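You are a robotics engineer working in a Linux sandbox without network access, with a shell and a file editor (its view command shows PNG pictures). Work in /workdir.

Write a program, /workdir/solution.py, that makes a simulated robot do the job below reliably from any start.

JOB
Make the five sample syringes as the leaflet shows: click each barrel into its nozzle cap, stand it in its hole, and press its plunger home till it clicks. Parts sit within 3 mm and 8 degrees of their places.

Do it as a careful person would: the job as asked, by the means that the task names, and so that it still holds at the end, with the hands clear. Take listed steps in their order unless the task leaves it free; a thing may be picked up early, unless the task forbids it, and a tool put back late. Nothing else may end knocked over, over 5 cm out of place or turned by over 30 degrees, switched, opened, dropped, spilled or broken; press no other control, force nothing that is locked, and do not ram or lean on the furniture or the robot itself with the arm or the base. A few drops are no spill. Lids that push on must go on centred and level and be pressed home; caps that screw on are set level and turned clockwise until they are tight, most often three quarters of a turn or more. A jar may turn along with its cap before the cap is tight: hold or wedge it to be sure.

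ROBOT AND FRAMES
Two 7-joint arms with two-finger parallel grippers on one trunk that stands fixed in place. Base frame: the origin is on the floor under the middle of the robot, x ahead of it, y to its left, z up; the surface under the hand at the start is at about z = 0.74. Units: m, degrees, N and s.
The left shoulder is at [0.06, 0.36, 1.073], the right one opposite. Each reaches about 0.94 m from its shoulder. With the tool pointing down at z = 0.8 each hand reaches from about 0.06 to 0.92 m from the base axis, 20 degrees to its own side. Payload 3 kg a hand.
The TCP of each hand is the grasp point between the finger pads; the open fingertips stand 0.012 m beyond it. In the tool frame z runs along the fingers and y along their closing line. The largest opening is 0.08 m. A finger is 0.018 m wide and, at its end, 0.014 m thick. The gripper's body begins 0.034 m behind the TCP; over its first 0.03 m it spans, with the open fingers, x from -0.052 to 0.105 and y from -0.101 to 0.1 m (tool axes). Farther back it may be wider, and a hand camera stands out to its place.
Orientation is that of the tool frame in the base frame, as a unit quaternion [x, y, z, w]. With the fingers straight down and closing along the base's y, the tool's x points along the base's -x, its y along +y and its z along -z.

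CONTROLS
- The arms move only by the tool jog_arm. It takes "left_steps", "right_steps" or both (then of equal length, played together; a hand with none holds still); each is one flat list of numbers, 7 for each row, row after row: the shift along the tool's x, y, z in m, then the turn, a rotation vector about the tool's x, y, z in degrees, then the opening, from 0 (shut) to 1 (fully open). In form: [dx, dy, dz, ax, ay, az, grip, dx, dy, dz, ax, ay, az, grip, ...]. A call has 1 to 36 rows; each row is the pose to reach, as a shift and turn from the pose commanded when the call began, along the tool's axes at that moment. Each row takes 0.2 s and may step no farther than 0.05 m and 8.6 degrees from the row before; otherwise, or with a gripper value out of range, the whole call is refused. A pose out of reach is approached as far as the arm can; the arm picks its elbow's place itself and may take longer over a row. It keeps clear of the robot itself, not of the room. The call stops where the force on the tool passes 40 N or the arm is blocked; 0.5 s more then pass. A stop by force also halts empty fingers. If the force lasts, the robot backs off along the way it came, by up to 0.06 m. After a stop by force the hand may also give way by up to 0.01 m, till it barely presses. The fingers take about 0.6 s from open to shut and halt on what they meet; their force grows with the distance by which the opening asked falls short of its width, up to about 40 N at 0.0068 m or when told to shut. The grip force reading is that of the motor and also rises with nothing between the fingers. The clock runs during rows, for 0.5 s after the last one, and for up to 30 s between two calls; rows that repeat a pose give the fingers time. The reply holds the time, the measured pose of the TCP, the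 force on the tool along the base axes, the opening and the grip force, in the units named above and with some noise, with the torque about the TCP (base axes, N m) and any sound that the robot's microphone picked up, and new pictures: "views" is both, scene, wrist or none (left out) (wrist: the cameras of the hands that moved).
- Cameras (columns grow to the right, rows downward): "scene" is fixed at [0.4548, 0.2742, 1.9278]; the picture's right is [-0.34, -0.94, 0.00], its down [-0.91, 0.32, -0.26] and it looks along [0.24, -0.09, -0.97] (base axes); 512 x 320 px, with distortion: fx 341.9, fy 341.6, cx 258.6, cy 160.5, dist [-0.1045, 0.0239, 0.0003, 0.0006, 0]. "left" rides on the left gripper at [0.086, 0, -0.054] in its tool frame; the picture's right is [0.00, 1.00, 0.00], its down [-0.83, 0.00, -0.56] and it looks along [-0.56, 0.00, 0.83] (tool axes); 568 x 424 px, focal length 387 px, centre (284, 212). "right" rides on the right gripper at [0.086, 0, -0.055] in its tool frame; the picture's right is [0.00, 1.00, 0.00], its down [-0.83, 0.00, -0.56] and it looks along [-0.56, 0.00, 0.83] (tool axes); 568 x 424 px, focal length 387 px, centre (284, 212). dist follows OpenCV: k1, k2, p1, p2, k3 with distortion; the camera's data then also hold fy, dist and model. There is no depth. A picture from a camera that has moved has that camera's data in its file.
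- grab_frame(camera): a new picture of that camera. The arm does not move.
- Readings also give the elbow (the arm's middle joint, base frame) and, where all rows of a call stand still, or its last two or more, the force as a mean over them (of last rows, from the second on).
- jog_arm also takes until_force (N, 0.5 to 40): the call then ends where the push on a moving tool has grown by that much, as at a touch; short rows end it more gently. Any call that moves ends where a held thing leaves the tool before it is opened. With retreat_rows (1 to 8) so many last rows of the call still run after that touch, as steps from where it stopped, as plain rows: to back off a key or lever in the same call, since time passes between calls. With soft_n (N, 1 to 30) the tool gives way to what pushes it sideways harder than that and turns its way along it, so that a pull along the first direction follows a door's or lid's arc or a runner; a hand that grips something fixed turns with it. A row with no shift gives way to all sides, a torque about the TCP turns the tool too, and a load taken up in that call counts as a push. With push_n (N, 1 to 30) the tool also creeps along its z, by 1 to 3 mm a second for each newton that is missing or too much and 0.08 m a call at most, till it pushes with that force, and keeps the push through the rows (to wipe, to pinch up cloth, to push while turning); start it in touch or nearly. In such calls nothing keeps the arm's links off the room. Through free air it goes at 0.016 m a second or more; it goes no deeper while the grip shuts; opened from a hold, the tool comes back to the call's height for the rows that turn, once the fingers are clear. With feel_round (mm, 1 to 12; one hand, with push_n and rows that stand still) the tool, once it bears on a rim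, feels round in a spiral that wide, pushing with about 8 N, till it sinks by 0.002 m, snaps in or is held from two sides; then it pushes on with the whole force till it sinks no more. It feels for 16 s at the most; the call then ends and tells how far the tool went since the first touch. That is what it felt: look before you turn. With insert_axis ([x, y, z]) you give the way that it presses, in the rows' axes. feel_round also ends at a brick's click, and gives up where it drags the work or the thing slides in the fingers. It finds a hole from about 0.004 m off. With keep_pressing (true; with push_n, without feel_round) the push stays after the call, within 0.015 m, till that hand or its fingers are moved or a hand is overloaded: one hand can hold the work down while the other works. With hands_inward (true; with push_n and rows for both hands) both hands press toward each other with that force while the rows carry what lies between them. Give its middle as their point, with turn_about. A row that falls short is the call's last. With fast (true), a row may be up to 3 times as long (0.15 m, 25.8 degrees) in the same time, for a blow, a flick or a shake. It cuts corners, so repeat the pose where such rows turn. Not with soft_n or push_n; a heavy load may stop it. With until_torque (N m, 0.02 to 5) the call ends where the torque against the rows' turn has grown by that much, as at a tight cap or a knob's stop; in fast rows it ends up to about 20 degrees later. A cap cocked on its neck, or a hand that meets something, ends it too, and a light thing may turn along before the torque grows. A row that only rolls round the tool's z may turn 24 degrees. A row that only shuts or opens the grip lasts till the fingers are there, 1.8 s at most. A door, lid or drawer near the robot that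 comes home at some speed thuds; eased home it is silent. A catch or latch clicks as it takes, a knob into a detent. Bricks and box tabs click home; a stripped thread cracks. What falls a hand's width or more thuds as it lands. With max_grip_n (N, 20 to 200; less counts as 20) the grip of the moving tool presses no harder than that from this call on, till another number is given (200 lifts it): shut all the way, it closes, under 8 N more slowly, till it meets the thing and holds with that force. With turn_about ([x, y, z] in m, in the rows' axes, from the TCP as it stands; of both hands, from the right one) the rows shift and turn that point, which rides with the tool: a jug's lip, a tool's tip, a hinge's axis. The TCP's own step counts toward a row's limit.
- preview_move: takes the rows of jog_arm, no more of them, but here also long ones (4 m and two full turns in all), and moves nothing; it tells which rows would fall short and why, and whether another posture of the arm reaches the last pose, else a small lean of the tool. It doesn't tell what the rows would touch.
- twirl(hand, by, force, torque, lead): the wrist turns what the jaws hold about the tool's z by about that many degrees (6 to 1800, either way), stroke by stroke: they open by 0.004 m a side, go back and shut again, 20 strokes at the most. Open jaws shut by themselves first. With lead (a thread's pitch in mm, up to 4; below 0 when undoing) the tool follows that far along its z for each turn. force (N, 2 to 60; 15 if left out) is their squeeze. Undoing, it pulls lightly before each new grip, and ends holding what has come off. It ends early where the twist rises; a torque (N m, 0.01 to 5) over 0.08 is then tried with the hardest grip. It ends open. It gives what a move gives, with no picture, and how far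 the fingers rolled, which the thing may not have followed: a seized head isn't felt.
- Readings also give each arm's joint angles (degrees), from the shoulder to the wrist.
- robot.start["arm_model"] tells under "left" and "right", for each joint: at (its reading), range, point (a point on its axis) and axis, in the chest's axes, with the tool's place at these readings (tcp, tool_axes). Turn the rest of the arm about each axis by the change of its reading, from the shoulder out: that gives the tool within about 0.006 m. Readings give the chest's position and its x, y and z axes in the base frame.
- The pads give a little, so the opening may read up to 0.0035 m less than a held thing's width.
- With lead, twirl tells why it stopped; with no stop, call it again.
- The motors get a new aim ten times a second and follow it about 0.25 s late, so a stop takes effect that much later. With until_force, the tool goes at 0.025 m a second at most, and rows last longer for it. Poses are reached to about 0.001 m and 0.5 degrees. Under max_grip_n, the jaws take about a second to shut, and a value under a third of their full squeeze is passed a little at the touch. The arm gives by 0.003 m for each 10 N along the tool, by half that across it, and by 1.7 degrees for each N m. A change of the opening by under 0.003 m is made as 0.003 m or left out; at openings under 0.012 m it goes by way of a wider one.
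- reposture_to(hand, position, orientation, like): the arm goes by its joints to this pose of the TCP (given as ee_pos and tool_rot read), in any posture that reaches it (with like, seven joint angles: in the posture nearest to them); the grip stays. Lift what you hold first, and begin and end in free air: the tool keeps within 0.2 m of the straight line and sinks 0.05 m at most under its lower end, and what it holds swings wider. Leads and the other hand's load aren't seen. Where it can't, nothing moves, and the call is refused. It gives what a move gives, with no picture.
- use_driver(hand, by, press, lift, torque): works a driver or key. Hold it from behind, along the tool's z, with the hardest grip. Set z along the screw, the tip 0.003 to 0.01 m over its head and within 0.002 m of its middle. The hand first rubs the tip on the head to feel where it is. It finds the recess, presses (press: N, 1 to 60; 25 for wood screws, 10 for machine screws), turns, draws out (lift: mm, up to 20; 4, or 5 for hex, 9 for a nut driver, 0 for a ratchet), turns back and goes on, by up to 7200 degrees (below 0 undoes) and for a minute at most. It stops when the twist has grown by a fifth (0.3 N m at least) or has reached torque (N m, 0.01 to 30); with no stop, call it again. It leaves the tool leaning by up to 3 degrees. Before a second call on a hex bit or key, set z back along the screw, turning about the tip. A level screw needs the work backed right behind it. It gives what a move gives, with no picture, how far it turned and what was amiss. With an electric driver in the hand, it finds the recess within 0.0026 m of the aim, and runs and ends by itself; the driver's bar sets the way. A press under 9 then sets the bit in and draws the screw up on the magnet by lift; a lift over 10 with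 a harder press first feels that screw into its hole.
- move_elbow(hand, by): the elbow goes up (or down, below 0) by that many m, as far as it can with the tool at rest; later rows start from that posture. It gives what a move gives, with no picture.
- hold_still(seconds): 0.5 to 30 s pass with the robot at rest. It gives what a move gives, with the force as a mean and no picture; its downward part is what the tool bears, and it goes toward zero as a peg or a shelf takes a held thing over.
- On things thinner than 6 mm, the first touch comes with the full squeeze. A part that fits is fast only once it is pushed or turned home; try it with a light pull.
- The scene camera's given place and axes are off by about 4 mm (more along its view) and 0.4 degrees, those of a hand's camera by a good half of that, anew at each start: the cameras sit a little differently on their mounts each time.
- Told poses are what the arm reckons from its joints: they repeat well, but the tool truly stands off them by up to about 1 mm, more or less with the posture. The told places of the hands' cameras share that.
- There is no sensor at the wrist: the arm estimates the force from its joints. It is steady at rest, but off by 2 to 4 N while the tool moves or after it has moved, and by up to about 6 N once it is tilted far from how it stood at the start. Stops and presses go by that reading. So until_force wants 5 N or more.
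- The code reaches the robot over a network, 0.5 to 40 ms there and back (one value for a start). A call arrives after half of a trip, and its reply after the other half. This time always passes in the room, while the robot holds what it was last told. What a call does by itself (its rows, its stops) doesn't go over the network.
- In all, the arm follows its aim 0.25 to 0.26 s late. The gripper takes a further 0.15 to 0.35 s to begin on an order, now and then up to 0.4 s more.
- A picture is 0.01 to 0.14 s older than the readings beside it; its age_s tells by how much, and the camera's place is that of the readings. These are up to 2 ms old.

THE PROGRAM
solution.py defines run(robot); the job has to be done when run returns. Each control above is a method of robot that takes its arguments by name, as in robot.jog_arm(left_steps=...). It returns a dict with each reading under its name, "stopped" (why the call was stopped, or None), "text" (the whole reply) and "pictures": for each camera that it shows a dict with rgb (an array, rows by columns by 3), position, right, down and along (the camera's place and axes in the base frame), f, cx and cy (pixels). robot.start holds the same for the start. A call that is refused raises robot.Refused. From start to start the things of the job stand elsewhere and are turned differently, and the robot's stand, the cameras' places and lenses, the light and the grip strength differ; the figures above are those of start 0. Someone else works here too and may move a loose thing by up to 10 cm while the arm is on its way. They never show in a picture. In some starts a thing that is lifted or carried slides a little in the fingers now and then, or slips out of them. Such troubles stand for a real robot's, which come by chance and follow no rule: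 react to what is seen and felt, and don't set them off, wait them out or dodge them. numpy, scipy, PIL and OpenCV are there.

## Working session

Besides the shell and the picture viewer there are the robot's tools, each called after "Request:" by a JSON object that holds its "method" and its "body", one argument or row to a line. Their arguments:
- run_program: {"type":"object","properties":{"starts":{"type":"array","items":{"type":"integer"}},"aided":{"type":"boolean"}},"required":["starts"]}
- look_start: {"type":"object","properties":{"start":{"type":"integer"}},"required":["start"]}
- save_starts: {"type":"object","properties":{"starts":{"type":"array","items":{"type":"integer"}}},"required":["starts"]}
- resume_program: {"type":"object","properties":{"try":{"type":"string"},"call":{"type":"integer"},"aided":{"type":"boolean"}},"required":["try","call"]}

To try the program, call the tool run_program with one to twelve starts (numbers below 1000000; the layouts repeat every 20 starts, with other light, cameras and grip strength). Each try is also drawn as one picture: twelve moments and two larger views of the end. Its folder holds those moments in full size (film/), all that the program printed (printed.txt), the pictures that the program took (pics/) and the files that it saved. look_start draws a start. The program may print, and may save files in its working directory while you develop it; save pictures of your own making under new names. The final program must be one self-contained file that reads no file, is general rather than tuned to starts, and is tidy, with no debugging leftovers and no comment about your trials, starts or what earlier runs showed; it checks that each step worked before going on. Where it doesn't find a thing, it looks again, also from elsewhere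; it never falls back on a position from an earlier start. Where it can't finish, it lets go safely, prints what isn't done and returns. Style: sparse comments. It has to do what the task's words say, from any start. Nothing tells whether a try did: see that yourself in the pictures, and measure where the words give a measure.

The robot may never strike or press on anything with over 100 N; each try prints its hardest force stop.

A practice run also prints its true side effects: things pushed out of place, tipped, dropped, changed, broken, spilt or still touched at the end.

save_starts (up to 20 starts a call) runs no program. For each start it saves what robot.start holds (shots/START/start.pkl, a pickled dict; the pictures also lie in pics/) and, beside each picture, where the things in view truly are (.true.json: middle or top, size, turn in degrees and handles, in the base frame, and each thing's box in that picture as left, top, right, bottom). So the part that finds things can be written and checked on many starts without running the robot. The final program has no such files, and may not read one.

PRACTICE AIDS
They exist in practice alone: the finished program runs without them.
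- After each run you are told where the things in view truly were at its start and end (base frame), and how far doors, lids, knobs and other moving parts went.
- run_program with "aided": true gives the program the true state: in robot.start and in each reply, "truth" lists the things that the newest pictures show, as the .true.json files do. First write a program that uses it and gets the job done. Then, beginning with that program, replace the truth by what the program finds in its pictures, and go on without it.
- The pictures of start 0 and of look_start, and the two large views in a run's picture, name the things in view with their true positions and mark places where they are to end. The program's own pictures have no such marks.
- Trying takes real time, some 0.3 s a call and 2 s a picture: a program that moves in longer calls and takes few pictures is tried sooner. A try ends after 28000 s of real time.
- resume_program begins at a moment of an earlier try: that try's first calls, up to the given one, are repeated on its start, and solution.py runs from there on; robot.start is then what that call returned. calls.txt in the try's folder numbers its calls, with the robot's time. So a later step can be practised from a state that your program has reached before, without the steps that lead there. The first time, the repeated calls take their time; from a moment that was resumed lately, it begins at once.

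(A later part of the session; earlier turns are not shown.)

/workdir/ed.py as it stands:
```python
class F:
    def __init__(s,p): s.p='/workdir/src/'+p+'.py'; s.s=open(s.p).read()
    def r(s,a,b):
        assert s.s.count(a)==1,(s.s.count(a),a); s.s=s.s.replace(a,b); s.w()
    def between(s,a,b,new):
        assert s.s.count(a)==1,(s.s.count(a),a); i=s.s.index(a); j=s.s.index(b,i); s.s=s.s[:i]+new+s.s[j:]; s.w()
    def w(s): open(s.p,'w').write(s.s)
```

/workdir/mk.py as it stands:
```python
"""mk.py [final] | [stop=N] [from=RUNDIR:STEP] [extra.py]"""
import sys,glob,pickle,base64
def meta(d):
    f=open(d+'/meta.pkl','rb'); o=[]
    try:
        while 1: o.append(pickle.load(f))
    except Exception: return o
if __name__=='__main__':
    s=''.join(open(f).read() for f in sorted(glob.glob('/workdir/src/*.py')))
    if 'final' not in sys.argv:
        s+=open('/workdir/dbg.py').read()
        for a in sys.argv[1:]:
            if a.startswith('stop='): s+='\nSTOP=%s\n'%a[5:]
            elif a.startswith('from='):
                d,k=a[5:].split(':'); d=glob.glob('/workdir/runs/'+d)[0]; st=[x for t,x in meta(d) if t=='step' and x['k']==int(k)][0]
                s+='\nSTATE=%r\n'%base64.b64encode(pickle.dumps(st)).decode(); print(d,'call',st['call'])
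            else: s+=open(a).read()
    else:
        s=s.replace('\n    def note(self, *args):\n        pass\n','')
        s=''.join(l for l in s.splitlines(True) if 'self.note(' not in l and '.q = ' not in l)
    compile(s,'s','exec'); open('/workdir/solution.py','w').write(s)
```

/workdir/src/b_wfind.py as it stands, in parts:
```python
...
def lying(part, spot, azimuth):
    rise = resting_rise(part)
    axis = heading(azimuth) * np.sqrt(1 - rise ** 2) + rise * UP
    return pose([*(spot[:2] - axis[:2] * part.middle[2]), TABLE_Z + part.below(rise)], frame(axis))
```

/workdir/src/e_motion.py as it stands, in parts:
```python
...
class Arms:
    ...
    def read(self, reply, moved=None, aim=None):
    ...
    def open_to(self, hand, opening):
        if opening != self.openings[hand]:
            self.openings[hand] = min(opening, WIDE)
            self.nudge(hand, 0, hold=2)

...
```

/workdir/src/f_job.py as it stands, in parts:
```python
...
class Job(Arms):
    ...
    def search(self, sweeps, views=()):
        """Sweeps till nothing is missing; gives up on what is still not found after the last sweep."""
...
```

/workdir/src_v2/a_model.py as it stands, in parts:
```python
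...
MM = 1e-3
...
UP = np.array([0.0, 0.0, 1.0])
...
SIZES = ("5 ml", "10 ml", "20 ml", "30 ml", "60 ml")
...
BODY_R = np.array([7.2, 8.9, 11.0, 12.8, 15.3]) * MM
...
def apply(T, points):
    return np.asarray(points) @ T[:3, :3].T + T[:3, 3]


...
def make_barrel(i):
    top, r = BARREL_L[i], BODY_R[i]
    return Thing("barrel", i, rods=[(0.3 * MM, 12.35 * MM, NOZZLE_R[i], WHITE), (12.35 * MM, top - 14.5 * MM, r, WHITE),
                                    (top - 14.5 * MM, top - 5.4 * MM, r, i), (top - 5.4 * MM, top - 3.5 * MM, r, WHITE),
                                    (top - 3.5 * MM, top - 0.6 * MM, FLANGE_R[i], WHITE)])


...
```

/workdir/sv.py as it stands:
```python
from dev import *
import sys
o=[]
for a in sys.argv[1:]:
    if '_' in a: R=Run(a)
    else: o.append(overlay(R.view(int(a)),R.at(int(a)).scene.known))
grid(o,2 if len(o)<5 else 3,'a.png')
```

```bash
cd /workdir && sed -n 38,168p runs/019_start306/log.txt | cut -c1-150
```

```text
STEP 0 call 52 clock 70.3 cpu 33 held None
  plan 0.5 60 ml barrel right pinch [0.68 0.   0.76] [ 0.8  -0.43]
      c53 rep r [683.2 -22.4 917.2] F [0.8, -0.7, 0.8] w 0.08   
      pic 16 right
      c56 rep r [679.4 -60.8 881.9] F [-0.8, 1.1, 0.9] w 0.08   
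      pic 17 right
      c59 jog r [679.5 -60.9 881.9] F [-0.6, 1.2, 1.0] w 0.0256   
      c60 jog r [679.7 -61.1 841.9] F [0.1, 0.7, 0.4] w 0.0256 5  
      c61 jog r [680.  -61.  801.5] F [0.7, 0.3, 1.0] w 0.0256 5  
      c62 jog r [679.3 -60.7 794. ] F [0.2, -0.5, 0.8] w 0.0256 5  
      c63 jog r [679.2 -60.8 789.9] F [0.7, -0.8, 0.7] w 0.0256 5  stopped in row 4 (right hand): the force on the tool changed by as much as was aske
      c65 jog r [679.2 -60.8 789.9] F [0.7, -0.3, 0.5] w 0.0256 5  stopped in row 2 (right hand): the force on the tool changed by as much as was aske
      c67 jog r [679.2 -60.7 789.9] F [0.6, 0.1, 0.1] w 0.0136   
      c68 jog r [679.3 -60.7 804.5] F [0.7, 0.5, 1.0] w 0.0136   
      c69 jog r [678.8 -61.1 844.6] F [0.6, 0.0, 0.2] w 0.0136   
      c70 jog r [678.8 -61.1 844.8] F [0.5, -0.2, 0.5] w 0.08   
  SETBACK the fingers did not close on the 60 ml barrel
STEP 1 call 70 clock 129.7 cpu 55 held None
  plan 0.6 60 ml barrel right pinch [0.68 0.   0.76] [ 0.8  -0.43]
      c71 rep r [691.7 -19.1 917.5] F [2.1, -2.2, 1.4] w 0.08   
      pic 18 right
      c74 rep r [683.5 -61.6 882. ] F [1.8, -0.5, -0.1] w 0.08   
      pic 19 right
      c77 rep r [676.1 -61.1 881.3] F [0.1, -0.5, 0.2] w 0.08   
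      c78 jog r [676.4 -61.  881.4] F [-0.1, -0.4, 0.3] w 0.0249   
      c79 jog r [676.8 -61.3 841.4] F [0.2, 0.3, 3.4] w 0.0249 5  
      c80 jog r [676.9 -60.9 801.8] F [-0.6, 0.6, -0.2] w 0.0249 5  
      c81 jog r [676.  -60.4 794.1] F [-0.2, -0.5, 0.0] w 0.0249 5  
      c82 jog r [676.3 -60.7 789.3] F [1.2, -0.4, 1.6] w 0.0249 5  stopped in row 4 (right hand): the force on the tool changed by as much as was aske
      c84 jog r [676.3 -60.6 789.5] F [-0.1, 0.2, 1.4] w 0.0249 5  stopped in row 2 (right hand): the force on the tool changed by as much as was aske
      c86 jog r [676.6 -61.1 789.5] F [-0.9, 0.9, 1.0] w 0.0129   
      c87 jog r [676.8 -61.1 804.1] F [-0.6, 0.4, 0.2] w 0.0129   
      c88 jog r [676.  -60.4 842.9] F [-1.2, -0.4, 0.5] w 0.0129   
      c89 jog r [676.1 -60.5 843.1] F [-1.3, -0.3, 0.4] w 0.0799   
  SETBACK the fingers did not close on the 60 ml barrel
STEP 2 call 89 clock 167.8 cpu 68 held None
  plan 0.5 60 ml barrel right pinch [0.68 0.   0.76] [ 0.8  -0.43]
      c90 rep r [684.4 -21.3 917.3] F [1.4, -0.7, 0.1] w 0.0799   
      pic 20 right
      c93 rep r [675.8 -62.8 881.6] F [0.6, -0.6, 0.6] w 0.0799   
      pic 21 right
      c96 jog r [675.7 -62.6 881.5] F [0.4, -0.5, 0.6] w 0.0254   
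      c97 jog r [675.8 -62.9 841.3] F [-0.4, -0.3, 1.3] w 0.0254 5  
      c98 jog r [676.  -61.8 801.8] F [-0.2, 1.2, 1.1] w 0.0254 5  
      c99 jog r [675.3 -62.5 794.4] F [-0.2, 2.5, 2.0] w 0.0254 5  
      c100 jog r [675.8 -62.4 789.3] F [-0.2, 1.0, 2.4] w 0.0254 5  stopped in row 5 (right hand): the force on the tool changed by as much as was ask
      c102 jog r [675.9 -62.3 789.3] F [-0.2, 0.6, 1.7] w 0.0254 5  stopped in row 2 (right hand): the force on the tool changed by as much as was ask
      c104 jog r [675.9 -62.2 789.3] F [-0.3, 0.3, 1.6] w 0.0134   
      c105 jog r [675.9 -62.4 803.5] F [-0.8, 0.0, 1.0] w 0.0134   
      c106 jog r [675.3 -62.4 843.5] F [0.2, -0.5, -1.1] w 0.0134   
      c107 jog r [675.4 -62.2 843.8] F [1.1, -1.0, -1.0] w 0.0799   
  SETBACK the fingers did not close on the 60 ml barrel
STEP 3 call 107 clock 209.9 cpu 82 held None
  plan 0.5 60 ml barrel right pinch [0.68 0.   0.76] [ 0.8  -0.43]
      c108 rep r [654.8  -6.9 916.9] F [-0.3, -1.2, 1.8] w 0.0799   
      pic 22 right
      c111 rep r [679.2 -64.8 881.8] F [0.3, -0.9, -0.4] w 0.0799   
      pic 23 right
      c114 jog r [679.1 -64.5 881.9] F [0.0, -1.0, -0.2] w 0.0257   
      c115 jog r [679.2 -64.7 841.9] F [0.2, 0.0, 1.1] w 0.0257 5  
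      c116 jog r [679.6 -64.6 802.2] F [0.9, -0.5, 2.0] w 0.0257 5  
      c117 jog r [679.  -65.3 794.6] F [-0.2, -0.3, 1.1] w 0.0257 5  
      c118 jog r [679.2 -65.  789.9] F [-0.8, -0.6, 2.1] w 0.0257 5  stopped in row 5 (right hand): the force on the tool changed by as much as was as
      c120 jog r [679.3 -64.5 789.8] F [-0.3, -0.5, 1.7] w 0.0257 5  stopped in row 2 (right hand): the force on the tool changed by as much as was as
      c122 jog r [679.5 -64.6 789.8] F [0.3, -0.1, 0.3] w 0.0126   
      c123 jog r [678.8 -64.3 804.9] F [0.6, -0.7, -0.1] w 0.0126   
      c124 jog r [678.9 -64.5 844.9] F [-0.4, 1.6, -1.3] w 0.0126   
      c125 jog r [678.9 -64.5 844.8] F [-0.7, 1.5, -1.1] w 0.0796   
  SETBACK the fingers did not close on the 60 ml barrel
STEP 4 call 125 clock 247.2 cpu 96 held None
  plan 0.6 60 ml barrel right pinch [0.68 0.   0.76] [ 0.8  -0.43]
      c126 rep r [655.4  -9.2 917.2] F [-0.7, 1.1, 1.4] w 0.0796   
      pic 24 right
      c129 rep r [671.6 -66.3 880.4] F [1.4, -0.1, 0.4] w 0.0796   
      pic 25 right
      c132 jog r [672.  -66.4 880.7] F [1.5, -0.3, 0.6] w 0.0252   
      c133 jog r [671.7 -66.8 840.6] F [-0.2, -0.2, 2.4] w 0.0252 5  
      c134 jog r [671.8 -66.6 800.9] F [-0.6, 0.9, 1.8] w 0.0252 5  
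      c135 jog r [671.2 -66.4 793.6] F [0.0, 0.8, 0.5] w 0.0252 5  
      c136 jog r [671.9 -66.2 788.4] F [-0.7, 1.0, 0.4] w 0.0252 5  stopped in row 5 (right hand): the force on the tool changed by as much as was ask
      c138 jog r [671.8 -66.6 788.4] F [-0.7, 1.4, 0.0] w 0.0252 5  stopped in row 2 (right hand): the force on the tool changed by as much as was ask
      c140 jog r [671.8 -66.6 788.4] F [1.4, 1.8, 1.0] w 0.0132   
      c141 jog r [672.3 -66.6 803.4] F [-0.5, 0.0, -0.3] w 0.0132   
      c142 jog r [671.5 -66.7 841.6] F [-0.2, 0.4, -0.1] w 0.0132   
      c143 jog r [671.5 -66.5 841.9] F [-0.3, 0.6, -0.3] w 0.08   
  SETBACK the fingers did not close on the 60 ml barrel
STEP 5 call 143 clock 281.9 cpu 107 held None
  plan 0.6 60 ml barrel right pinch [ 0.68 -0.    0.76] [ 0.8  -0.43]
      c144 rep r [656.7 -11.1 917.3] F [0.4, 0.8, 2.5] w 0.08   
      pic 26 right
      c147 rep r [683.  -69.  881.2] F [-0.6, -0.6, 0.1] w 0.08   
      pic 27 right
      c150 jog r [683.1 -69.1 881.4] F [-0.5, -0.5, 0.0] w 0.0135   
      c151 jog r [683.  -69.6 841.9] F [0.4, 0.0, 0.5] w 0.0135 5  
      c152 jog r [683.1 -69.8 802.3] F [1.3, 0.2, -0.1] w 0.0135 5  
      c153 jog r [682.6 -70.1 793.6] F [-0.1, -0.7, 0.0] w 0.0135 5  
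      c154 jog r [683.9 -68.9 789.2] F [0.8, -0.9, 1.4] w 0.0135 5  stopped in row 4 (right hand): the force on the tool changed by as much as was ask
      c156 jog r [683.5 -69.4 789.2] F [1.4, 0.0, 1.3] w 0.0135 5  stopped in row 2 (right hand): the force on the tool changed by as much as was aske
      c158 jog r [683.1 -69.4 803.8] F [-0.6, -0.8, 0.3] w 0.0135   
      c159 jog r [683.  -69.5 846.1] F [-0.1, -0.8, -1.0] w 0.0135   
      c160 jog r [683.2 -69.4 846.2] F [-0.1, -0.8, -0.9] w 0.08   
  SETBACK the fingers did not close on the 60 ml barrel
STEP 6 call 160 clock 318.3 cpu 119 held None
  plan 1.1 60 ml barrel right pinch [ 0.68 -0.    0.76] [ 0.8  -0.43]
      c161 rep r [694.8 -27.1 917.4] F [0.7, -0.1, 0.2] w 0.08   
      pic 28 right
      c164 rep r [672.8 -69.4 880.9] F [-0.8, -0.3, 1.2] w 0.08   
      pic 29 right
      c167 jog r [672.5 -69.3 880.9] F [-0.6, -0.1, 1.2] w 0.0251   
      c168 jog r [671.6 -69.3 840.6] F [-1.3, 0.0, 0.8] w 0.0251 5  
      c169 jog r [672.2 -68.8 801. ] F [-0.8, -0.3, 1.6] w 0.0251 5  
      c170 jog r [672.3 -69.  793.4] F [-0.1, -0.8, 1.8] w 0.0251 5  
      c171 jog r [672.3 -69.6 788.4] F [-0.5, -0.5, 2.3] w 0.0251 5  stopped in row 5 (right hand): the force on the tool changed by as much as was as
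      c173 jog r [672.2 -69.3 788.4] F [0.7, -0.1, 1.4] w 0.0251 5  stopped in row 2 (right hand): the force on the tool changed by as much as was ask
      c175 jog r [672.2 -69.2 788.9] F [0.7, 0.2, 2.0] w 0.002   
      c176 jog r [671.5 -69.1 803.3] F [-0.8, 0.3, 0.9] w 0.002   
      c177 jog r [672.3 -69.5 878.3] F [-0.1, 0.2, 0.3] w 0.002   
STEP 7 call 177 clock 354.7 cpu 133 held 60 ml barrel
      c178 rep r [672.3 -69.9 968.5] F [0.7, 0.2, -0.3] w 0.002   
      c179 rep r [ 726.6 -541.7  989.4] F [-1.0, -1.2, -0.3] w 0.002   
      c180 rep r [ 726.8 -540.8  830.5] F [0.8, 1.0, -1.1] w 0.002   
      c181 jog r [ 727.3 -540.6  795.1] F [1.5, -0.3, 0.5] w 0.002 6  
      c182 jog r [ 727.4 -540.5  790.5] F [1.6, 0.0, 1.1] w 0.002 6  stopped in row 4 (right hand): the force on the tool changed by as much as was as
      c184 jog r [ 727.4 -540.5  790.5] F [1.7, 0.2, 0.9] w 0.013   
      c185 jog r [ 727.7 -540.8  805.4] F [0.7, -0.4, -0.9] w 0.013   
      c186 jog r [ 727.3 -540.8  821.8] F [0.5, 0.1, 1.2] w 0.013   
      c187 jog r [ 727.4 -540.8  821.9] F [0.7, 0.3, 1.3] w 0.0798   
      c188 rep r [ 727.4 -541.1  912.4] F [-0.2, 0.5, 0.1] w 0.0798   
      c189 rep r [ 757.3 -510.6  917.3] F [0.7, -1.4, -0.7] w 0.0798   
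      pic 30 right
STEP 8 call 191 clock 375.7 cpu 137 held None
```

```bash
cd /workdir && cat > tpinch.py <<'E'
from dev import *
import re
for f in sorted(glob.glob('runs/01[6-9]_*/log.txt')+glob.glob('runs/02*_*/log.txt')):
    for blk in open(f).read().split('STEP')[1:]:
        m=re.search(r'plan \S+ (\d+ ml) barrel (\w+) pinch (\[.*?\])',blk)
        if not m: continue
        b=make_barrel(SIZES.index(m[1])); T=lying(b,np.zeros(3),0); z=apply(T,UP*(b.top-1.4*MM))[2]+12.4*MM+BODY_R[b.size]-1.5*MM
        L=[l for l in blk.split('\n') if re.search(r'w \S+ 5 ',l)]
        if not L: continue
        zz=float(re.search(r'\[(.*?)\]',L[-1])[1].split()[2])
        print(f.split('/')[1],m[1],m[2],'left %.1f'%(zz-z*1e3),'stopped' in L[-1],'SETBACK' in blk)
E
python tpinch.py
```

```text
017_start100 5 ml left left -2.3 True False
017_start100 20 ml left left -0.8 False False
017_start104 5 ml left left -0.2 True False
017_start106 60 ml right left 1.8 False False
017_start106 20 ml left left 1.5 False False
017_start108 20 ml left left 1.3 True False
017_start113 5 ml left left 0.2 False False
017_start114 5 ml left left 0.5 False False
017_start114 30 ml left left 0.5 False False
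017_start118 10 ml left left 1.4 False False
018_start201 60 ml left left 0.6 False False
018_start202 20 ml left left 1.0 False False
018_start202 30 ml left left -3.4 False False
018_start205 30 ml left left -2.3 False False
018_start207 5 ml left left 0.7 True False
018_start210 10 ml left left 1.4 False False
018_start210 5 ml left left 0.8 True False
018_start211 20 ml left left 1.3 False False
018_start216 5 ml right left 1.9 False False
018_start216 10 ml right left 1.0 True False
018_start216 20 ml left left 1.0 True False
018_start218 5 ml left left 0.3 False False
019_start300 5 ml left left -2.0 True False
019_start300 20 ml left left -0.3 True False
019_start301 60 ml left left 1.0 False False
019_start304 5 ml left left -0.2 False False
019_start306 60 ml right left 3.4 True True
019_start306 60 ml right left 3.0 True True
019_start306 60 ml right left 2.8 True True
019_start306 60 ml right left 3.3 True True
019_start306 60 ml right left 1.9 True True
019_start306 60 ml right left 2.7 True True
019_start306 60 ml right left 1.9 True False
019_start306 20 ml left left 1.1 False False
019_start308 20 ml left left 1.0 True False
019_start313 5 ml left left -0.5 False False
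019_start314 5 ml left left 1.0 True False
019_start314 30 ml left left 0.7 False False
019_start314 10 ml left left -2.3 True False
019_start314 20 ml left left -0.3 False False
```

```bash
cd /workdir && python sv.py 019_start308 43 44 45 46 47 51 && sed -n 254,275p runs/019_start308/log.txt | cut -c1-200
```

```text
      c279 jog l [729.3  93.8 924.1] F [-0.5, -1.6, 0.9] w 0.0246   
      c280 jog l [729.5  93.9 921.1] F [-0.8, -1.7, 1.4] w 0.0246   
  aligned [-0.24 -0.2   1.84] [0.12 0.27]
      c281 jog l [729.8  94.  881. ] F [-1.4, -1.6, 1.3] w 0.0246 11  
      c282 jog l [729.7  93.3 874. ] F [-1.5, -2.3, 1.9] w 0.0246 11  
      c283 jog l [729.4  93.4 865.8] F [-0.1, -1.6, 1.2] w 0.0246 11  
  inserted 30 ml barrel 0.0001 0.005
      c284 jog l [729.3  93.4 865.8] F [0.1, -1.5, 1.4] w 0.0647   
      c285 jog l [729.3  93.2 880.5] F [-0.9, -1.5, 0.4] w 0.0647   
      c286 jog l [729.2  93.7 918.1] F [-1.0, -2.2, 1.5] w 0.0647   
      c287 jog l [729.2  93.7 918. ] F [-0.9, -2.2, 1.6] w 0.0796   
  standing ('30 ml barrel', '', array([0., 0., 0.]))
STEP 9 call 287 clock 460.6 cpu 106 held None
  plan 0.2 60 ml barrel left -90 [0.66 0.69 0.76] [0.74 0.69]
      c288 rep r [ 482.4 -151.6 1029.2] F [-0.6, 1.2, -1.4] w 0.08   
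      c289 rep r [ 420.  -421.  1099.4] F [0.4, 1.4, 0.6] w 0.08   
      c290 rep l [ 729.2   94.2 1077.8] F [-1.2, -1.4, 1.0] w 0.0796   
      c291 rep l [637.  708.7 917. ] F [-0.2, -0.6, -0.5] w 0.0796   
      pic 53 left
      c294 rep l [661.8 696.8 803.1] F [0.8, -0.9, 0.5] w 0.0796   
      pic 54 left
      c297 jog l [661.8 696.8 803.1] F [0.8, -1.0, 0.4] w 0.0496   
```

View /workdir/view/a.png

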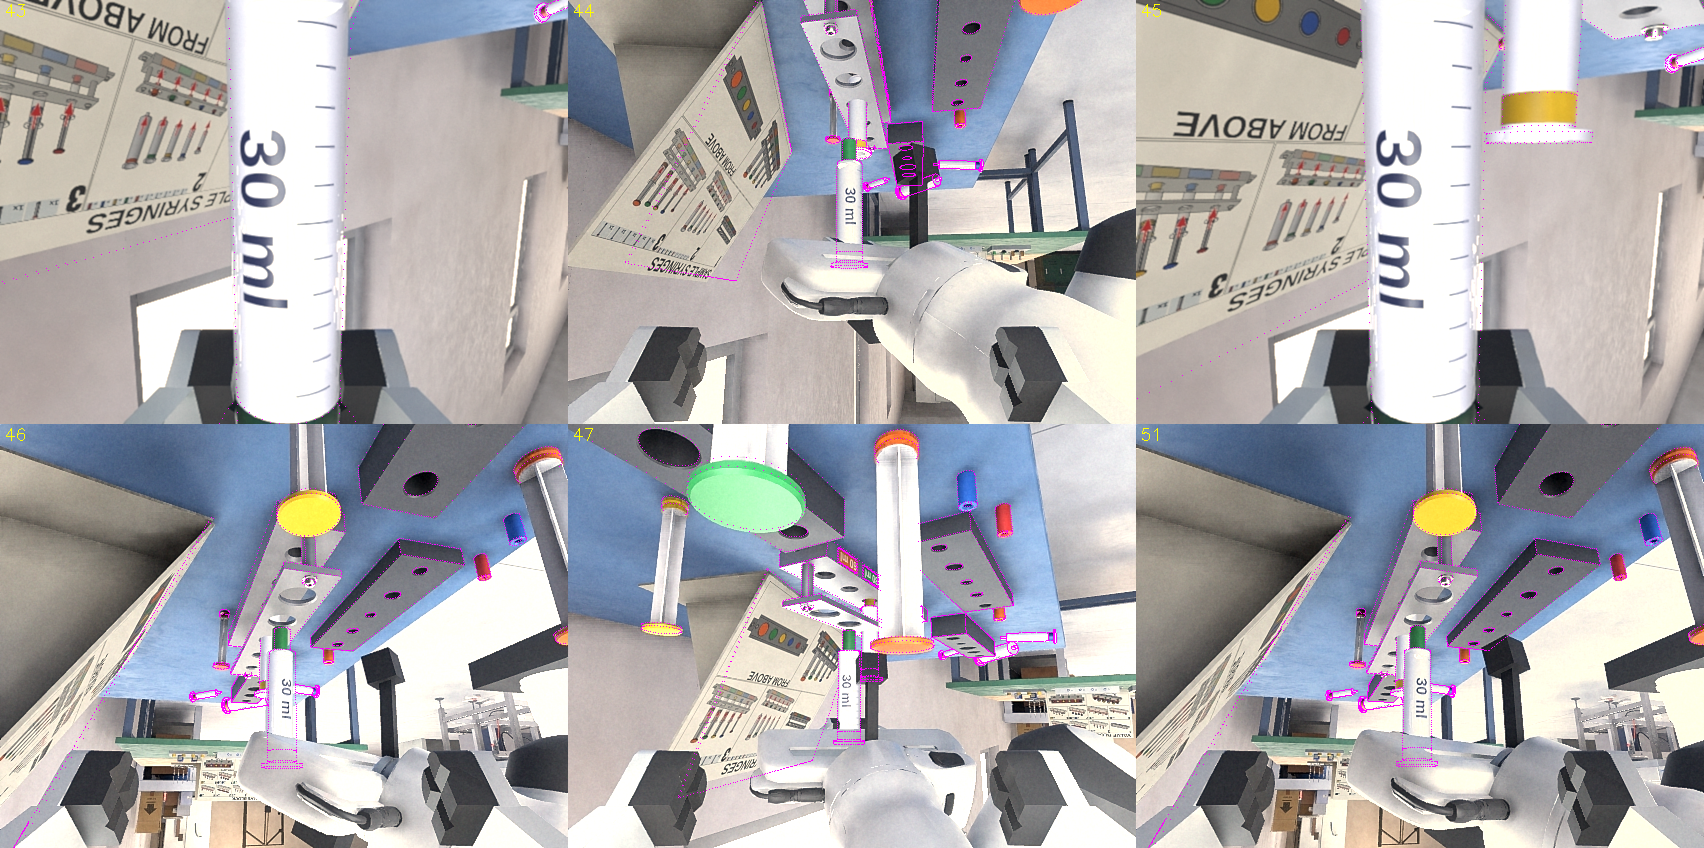

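```bash
cd /workdir && for r in 019_start306 019_start317; do grep -B22 -A12 "SETBACK.*slipped" runs/$r/log.txt | cut -c1-160; echo ======; done; grep -B14 -A3 "SETBACK" runs/019_start313/log.txt | cut -c1-160
```

```text
      c459 jog l [668.2 545.7 808.8] F [-0.4, 0.7, 0.0] w 0.0483   
      c460 jog l [668.2 545.7 808.9] F [-0.6, 0.5, 0.2] w 0.08   
      c461 rep l [686.6 522.4 914.8] F [-0.5, -0.3, 2.3] w 0.08   
      pic 74 left
STEP 21 call 463 clock 790.3 cpu 195 held None
  plan 0.5 30 ml barrel left 37 [0.67 0.55 0.76] 
      c464 rep l [ 618.4 -131.1  949.6] F [-0.4, -1.6, 0.6] w 0.08   
      c465 rep l [ 617.7 -132.   908.8] F [0.1, 0.3, 1.2] w 0.08   
      pic 75 left
      c468 rep l [ 618.  -132.   948.3] F [-0.6, -0.9, 0.4] w 0.08   
      c469 rep l [693.8 527.7 914.3] F [0.9, -0.2, 2.3] w 0.08   
      pic 76 left
      c472 rep l [631.4 546.2 801.7] F [-0.1, -2.4, 0.8] w 0.08   
      pic 77 left
      c475 jog l [631.5 545.9 801.1] F [-0.4, -2.9, 0.5] w 0.045   
      c476 jog l [632.3 545.7 767.1] F [-0.1, -2.8, 1.6] w 0.045 8  
      c477 jog l [632.  545.8 758.9] F [0.9, -2.2, 2.9] w 0.045 8  
      c478 jog l [632.1 545.9 759.1] F [-0.2, -2.1, 2.0] w 0.0248   
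      c479 jog l [631.7 546.1 787.3] F [0.5, -3.2, 0.8] w 0.0248   
STEP 22 call 479 clock 819.2 cpu 200 held 30 ml barrel
      c480 rep l [632.4 546.3 827.6] F [-0.3, -2.5, 0.7] w 0.0248   
      c481 rep l [651.4 517.2 836.5] F [-1.1, -2.5, -0.7] w 0.0   stopped (left hand): the held thing left the tool; the commanded pose is now the measured one
  SETBACK the 30 ml barrel slipped out of the fingers
STEP 23 call 481 clock 823.5 cpu 202 held None
      c482 rep l [ 596.1  399.8 1049. ] F [-0.4, -0.8, -0.4] w 0.0   
      c483 jog l [ 596.1  399.6 1049. ] F [-0.3, -0.8, -0.4] w 0.08   
      pic 78 left
      c486 rep l [ 595.8  560.6 1049.1] F [0.7, 0.4, 0.9] w 0.08   
      pic 79 left
      c489 rep l [ 763.7  546.6 1048.2] F [0.1, -1.4, 1.1] w 0.08   
      pic 80 left
      c492 rep l [ 763.5  387.2 1047.9] F [-0.9, -0.7, 2.2] w 0.08   
      pic 81 left
STEP 24 call 494 clock 840.6 cpu 204 held None
  plan 1.8 30 ml barrel left 37 [0.67 0.5  0.76] 
======
      c342 jog l [727.7   5.7 909.6] F [1.4, -4.4, -3.6] w 0.08   
      c343 rep r [ 636.7 -156.3  983. ] F [-0.4, 0.7, -0.5] w 0.08   
      pic 66 right
  standing ('10 ml barrel', '', array([-0.04, -0.03,  0.05]))
STEP 13 call 345 clock 548.0 cpu 105 held None
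  plan 0.5 60 ml barrel left 37 [0.57 0.46 0.76] 
      c346 rep r [ 419.9 -419.7 1099.9] F [0.9, 0.1, -0.2] w 0.08   
      c347 rep l [727.3   5.2 999.8] F [2.5, -5.7, -3.8] w 0.08   
      c348 rep l [584.4 -34.7 909.2] F [1.3, 0.2, 1.4] w 0.08   
      pic 67 left
      c351 rep l [578.8 434.7 917.3] F [0.6, 1.0, 2.4] w 0.08   
      pic 68 left
      c354 rep l [554.1 413.3 803.6] F [-1.2, 1.4, 2.4] w 0.08   
      pic 69 left
      c357 jog l [553.8 412.7 803.8] F [-2.1, 1.3, 2.5] w 0.05   
      c358 jog l [554.5 413.2 770.1] F [-2.1, -0.3, 2.0] w 0.05 8  
      c359 jog l [554.5 413.5 761.6] F [-3.3, 0.0, 3.1] w 0.05 8  
      c360 jog l [554.5 413.6 761.6] F [-3.2, 0.1, 3.0] w 0.0297   
      c361 jog l [554.  413.4 776.7] F [-2.8, -0.8, 2.3] w 0.0297   
      c362 jog l [553.9 413.4 800. ] F [-1.0, 0.9, 1.8] w 0.0297   
STEP 14 call 362 clock 576.8 cpu 110 held 60 ml barrel
      c363 rep l [568.9 381.9 838.2] F [-1.5, 1.1, 3.6] w 0.0   stopped (left hand): the held thing left the tool; the commanded pose is now the measured one
  SETBACK the 60 ml barrel slipped out of the fingers
STEP 15 call 363 clock 580.3 cpu 112 held None
      c364 rep l [ 595.4  319.6 1049.3] F [2.5, 0.3, -0.4] w 0.0   
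      c365 jog l [ 595.4  319.4 1049.4] F [2.5, 0.3, -0.4] w 0.0796   
      pic 70 left
      c368 rep l [ 595.4  480.1 1048.9] F [0.5, 0.8, 2.1] w 0.0796   
      pic 71 left
      c371 rep l [ 763.4  467.5 1047.9] F [-1.9, -0.1, 0.6] w 0.0796   
      pic 72 left
      c374 rep l [ 762.6  308.9 1048.1] F [-0.7, -2.1, -0.5] w 0.0796   
      pic 73 left
STEP 16 call 376 clock 596.3 cpu 114 held None
  plan 0.8 60 ml barrel left 45 [0.58 0.42 0.76] 
======
      c370 rep l [629.4 340.9 804. ] F [1.6, 0.7, 1.4] w 0.0797   
      pic 72 left
      c373 jog l [629.4 340.8 804.2] F [1.6, 0.6, 1.4] w 0.0407   
      c374 jog l [629.9 340.8 765.4] F [1.5, 1.6, 0.3] w 0.0407 8  
      c375 jog l [629.7 340.8 757.8] F [1.7, 1.6, 1.1] w 0.0407 8  
      c376 jog l [629.5 340.8 757.2] F [2.2, 1.3, 0.9] w 0.0212   
      c377 jog l [629.7 340.6 772.7] F [1.4, -0.6, 0.4] w 0.0211   
      c378 jog l [629.8 341.1 800.8] F [1.3, 0.0, 0.4] w 0.0211   
STEP 16 call 378 clock 626.4 cpu 129 held 20 ml barrel
      c379 rep l [669.5 171.  922.1] F [2.3, 0.8, 0.7] w 0.0211   
      c380 rep l [586.5 115.3 979.1] F [1.5, -0.3, 1.2] w 0.0211   
      c381 rep l [586.9 115.3 889.5] F [2.0, 0.6, -0.4] w 0.0211   
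      pic 73 left
  hold 20 ml barrel q 0.90 foot [-14.74  -0.22   9.52] ang -7.9 y 0.1
  SETBACK the 20 ml barrel has shifted in the fingers
STEP 17 call 383 clock 637.1 cpu 132 held 20 ml barrel
      c384 rep l [590.5 117.3 890. ] F [0.8, -1.2, 0.7] w 0.0211   
      pic 74 left
--
      pic 97 left
      c531 jog l [612.  -32.6 845.8] F [1.6, 0.3, 0.0] w 0.0394   
      c532 jog l [612.5 -32.5 811.4] F [2.4, 1.1, 1.3] w 0.0394 8  
      c533 jog l [612.3 -32.4 803.5] F [2.2, 0.2, 1.1] w 0.0394 8  
      c534 jog l [612.2 -32.4 803.4] F [2.1, 0.2, 1.1] w 0.0088   
      c535 jog l [611.7 -32.5 829.7] F [1.6, 0.6, -0.9] w 0.0088   
STEP 25 call 535 clock 865.6 cpu 160 held 5 ml plunger
      c536 rep l [656.3 183.4 945.2] F [1.1, -1.1, 0.1] w 0.0086   
      c537 rep l [778.3 260.  927.8] F [2.1, -0.3, -0.2] w 0.0086   
      pic 98 left
  hold 5 ml plunger q 0.12 foot [-0.86 -0.04 -0.16] ang -0.4 y 0.0
      c540 rep r [630.1 135.7 975.2] F [0.3, 1.0, -5.7] w 0.0799   
      pic 99 right
  hold 5 ml plunger q 0.58 foot [-17.26  -0.96   9.29] ang -18.8 y 0.4
  SETBACK the 5 ml plunger has shifted in the fingers
STEP 26 call 542 clock 875.0 cpu 164 held 5 ml plunger
      c543 rep r [ 420.  -419.9 1100.3] F [0.1, 0.9, -2.9] w 0.0799   
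      c544 rep l [781.  258.  933.5] F [1.0, -0.3, -1.1] w 0.0088   
```

```bash
cd /workdir && cp -r src src_v3 && python - <<'E'
from ed import F
F('f_job').r("""        if left < 3 * MM:
            self.open_to(hand, 0)""","""        if left < (5 if grip.pinch else 3) * MM:
            self.open_to(hand, 0)""")
E
grep -n "5 if grip.pinch" src/f_job.py; python mk.py; python -c "import black" ; python -c "import yapf"; python -c "import autopep8"; for n in 120 130 140 150; do awk -v n=$n 'length>n' src/*.py | wc -l; done
```

```text
187:        if left < (5 if grip.pinch else 3) * MM:
72
33
15
6Traceback (most recent call last):
  File "<string>", line 1, in <module>
    import black
ModuleNotFoundError: No module named 'black'
Traceback (most recent call last):
  File "<string>", line 1, in <module>
    import yapf
ModuleNotFoundError: No module named 'yapf'
Traceback (most recent call last):
  File "<string>", line 1, in <module>
    import autopep8
ModuleNotFoundError: No module named 'autopep8'
```

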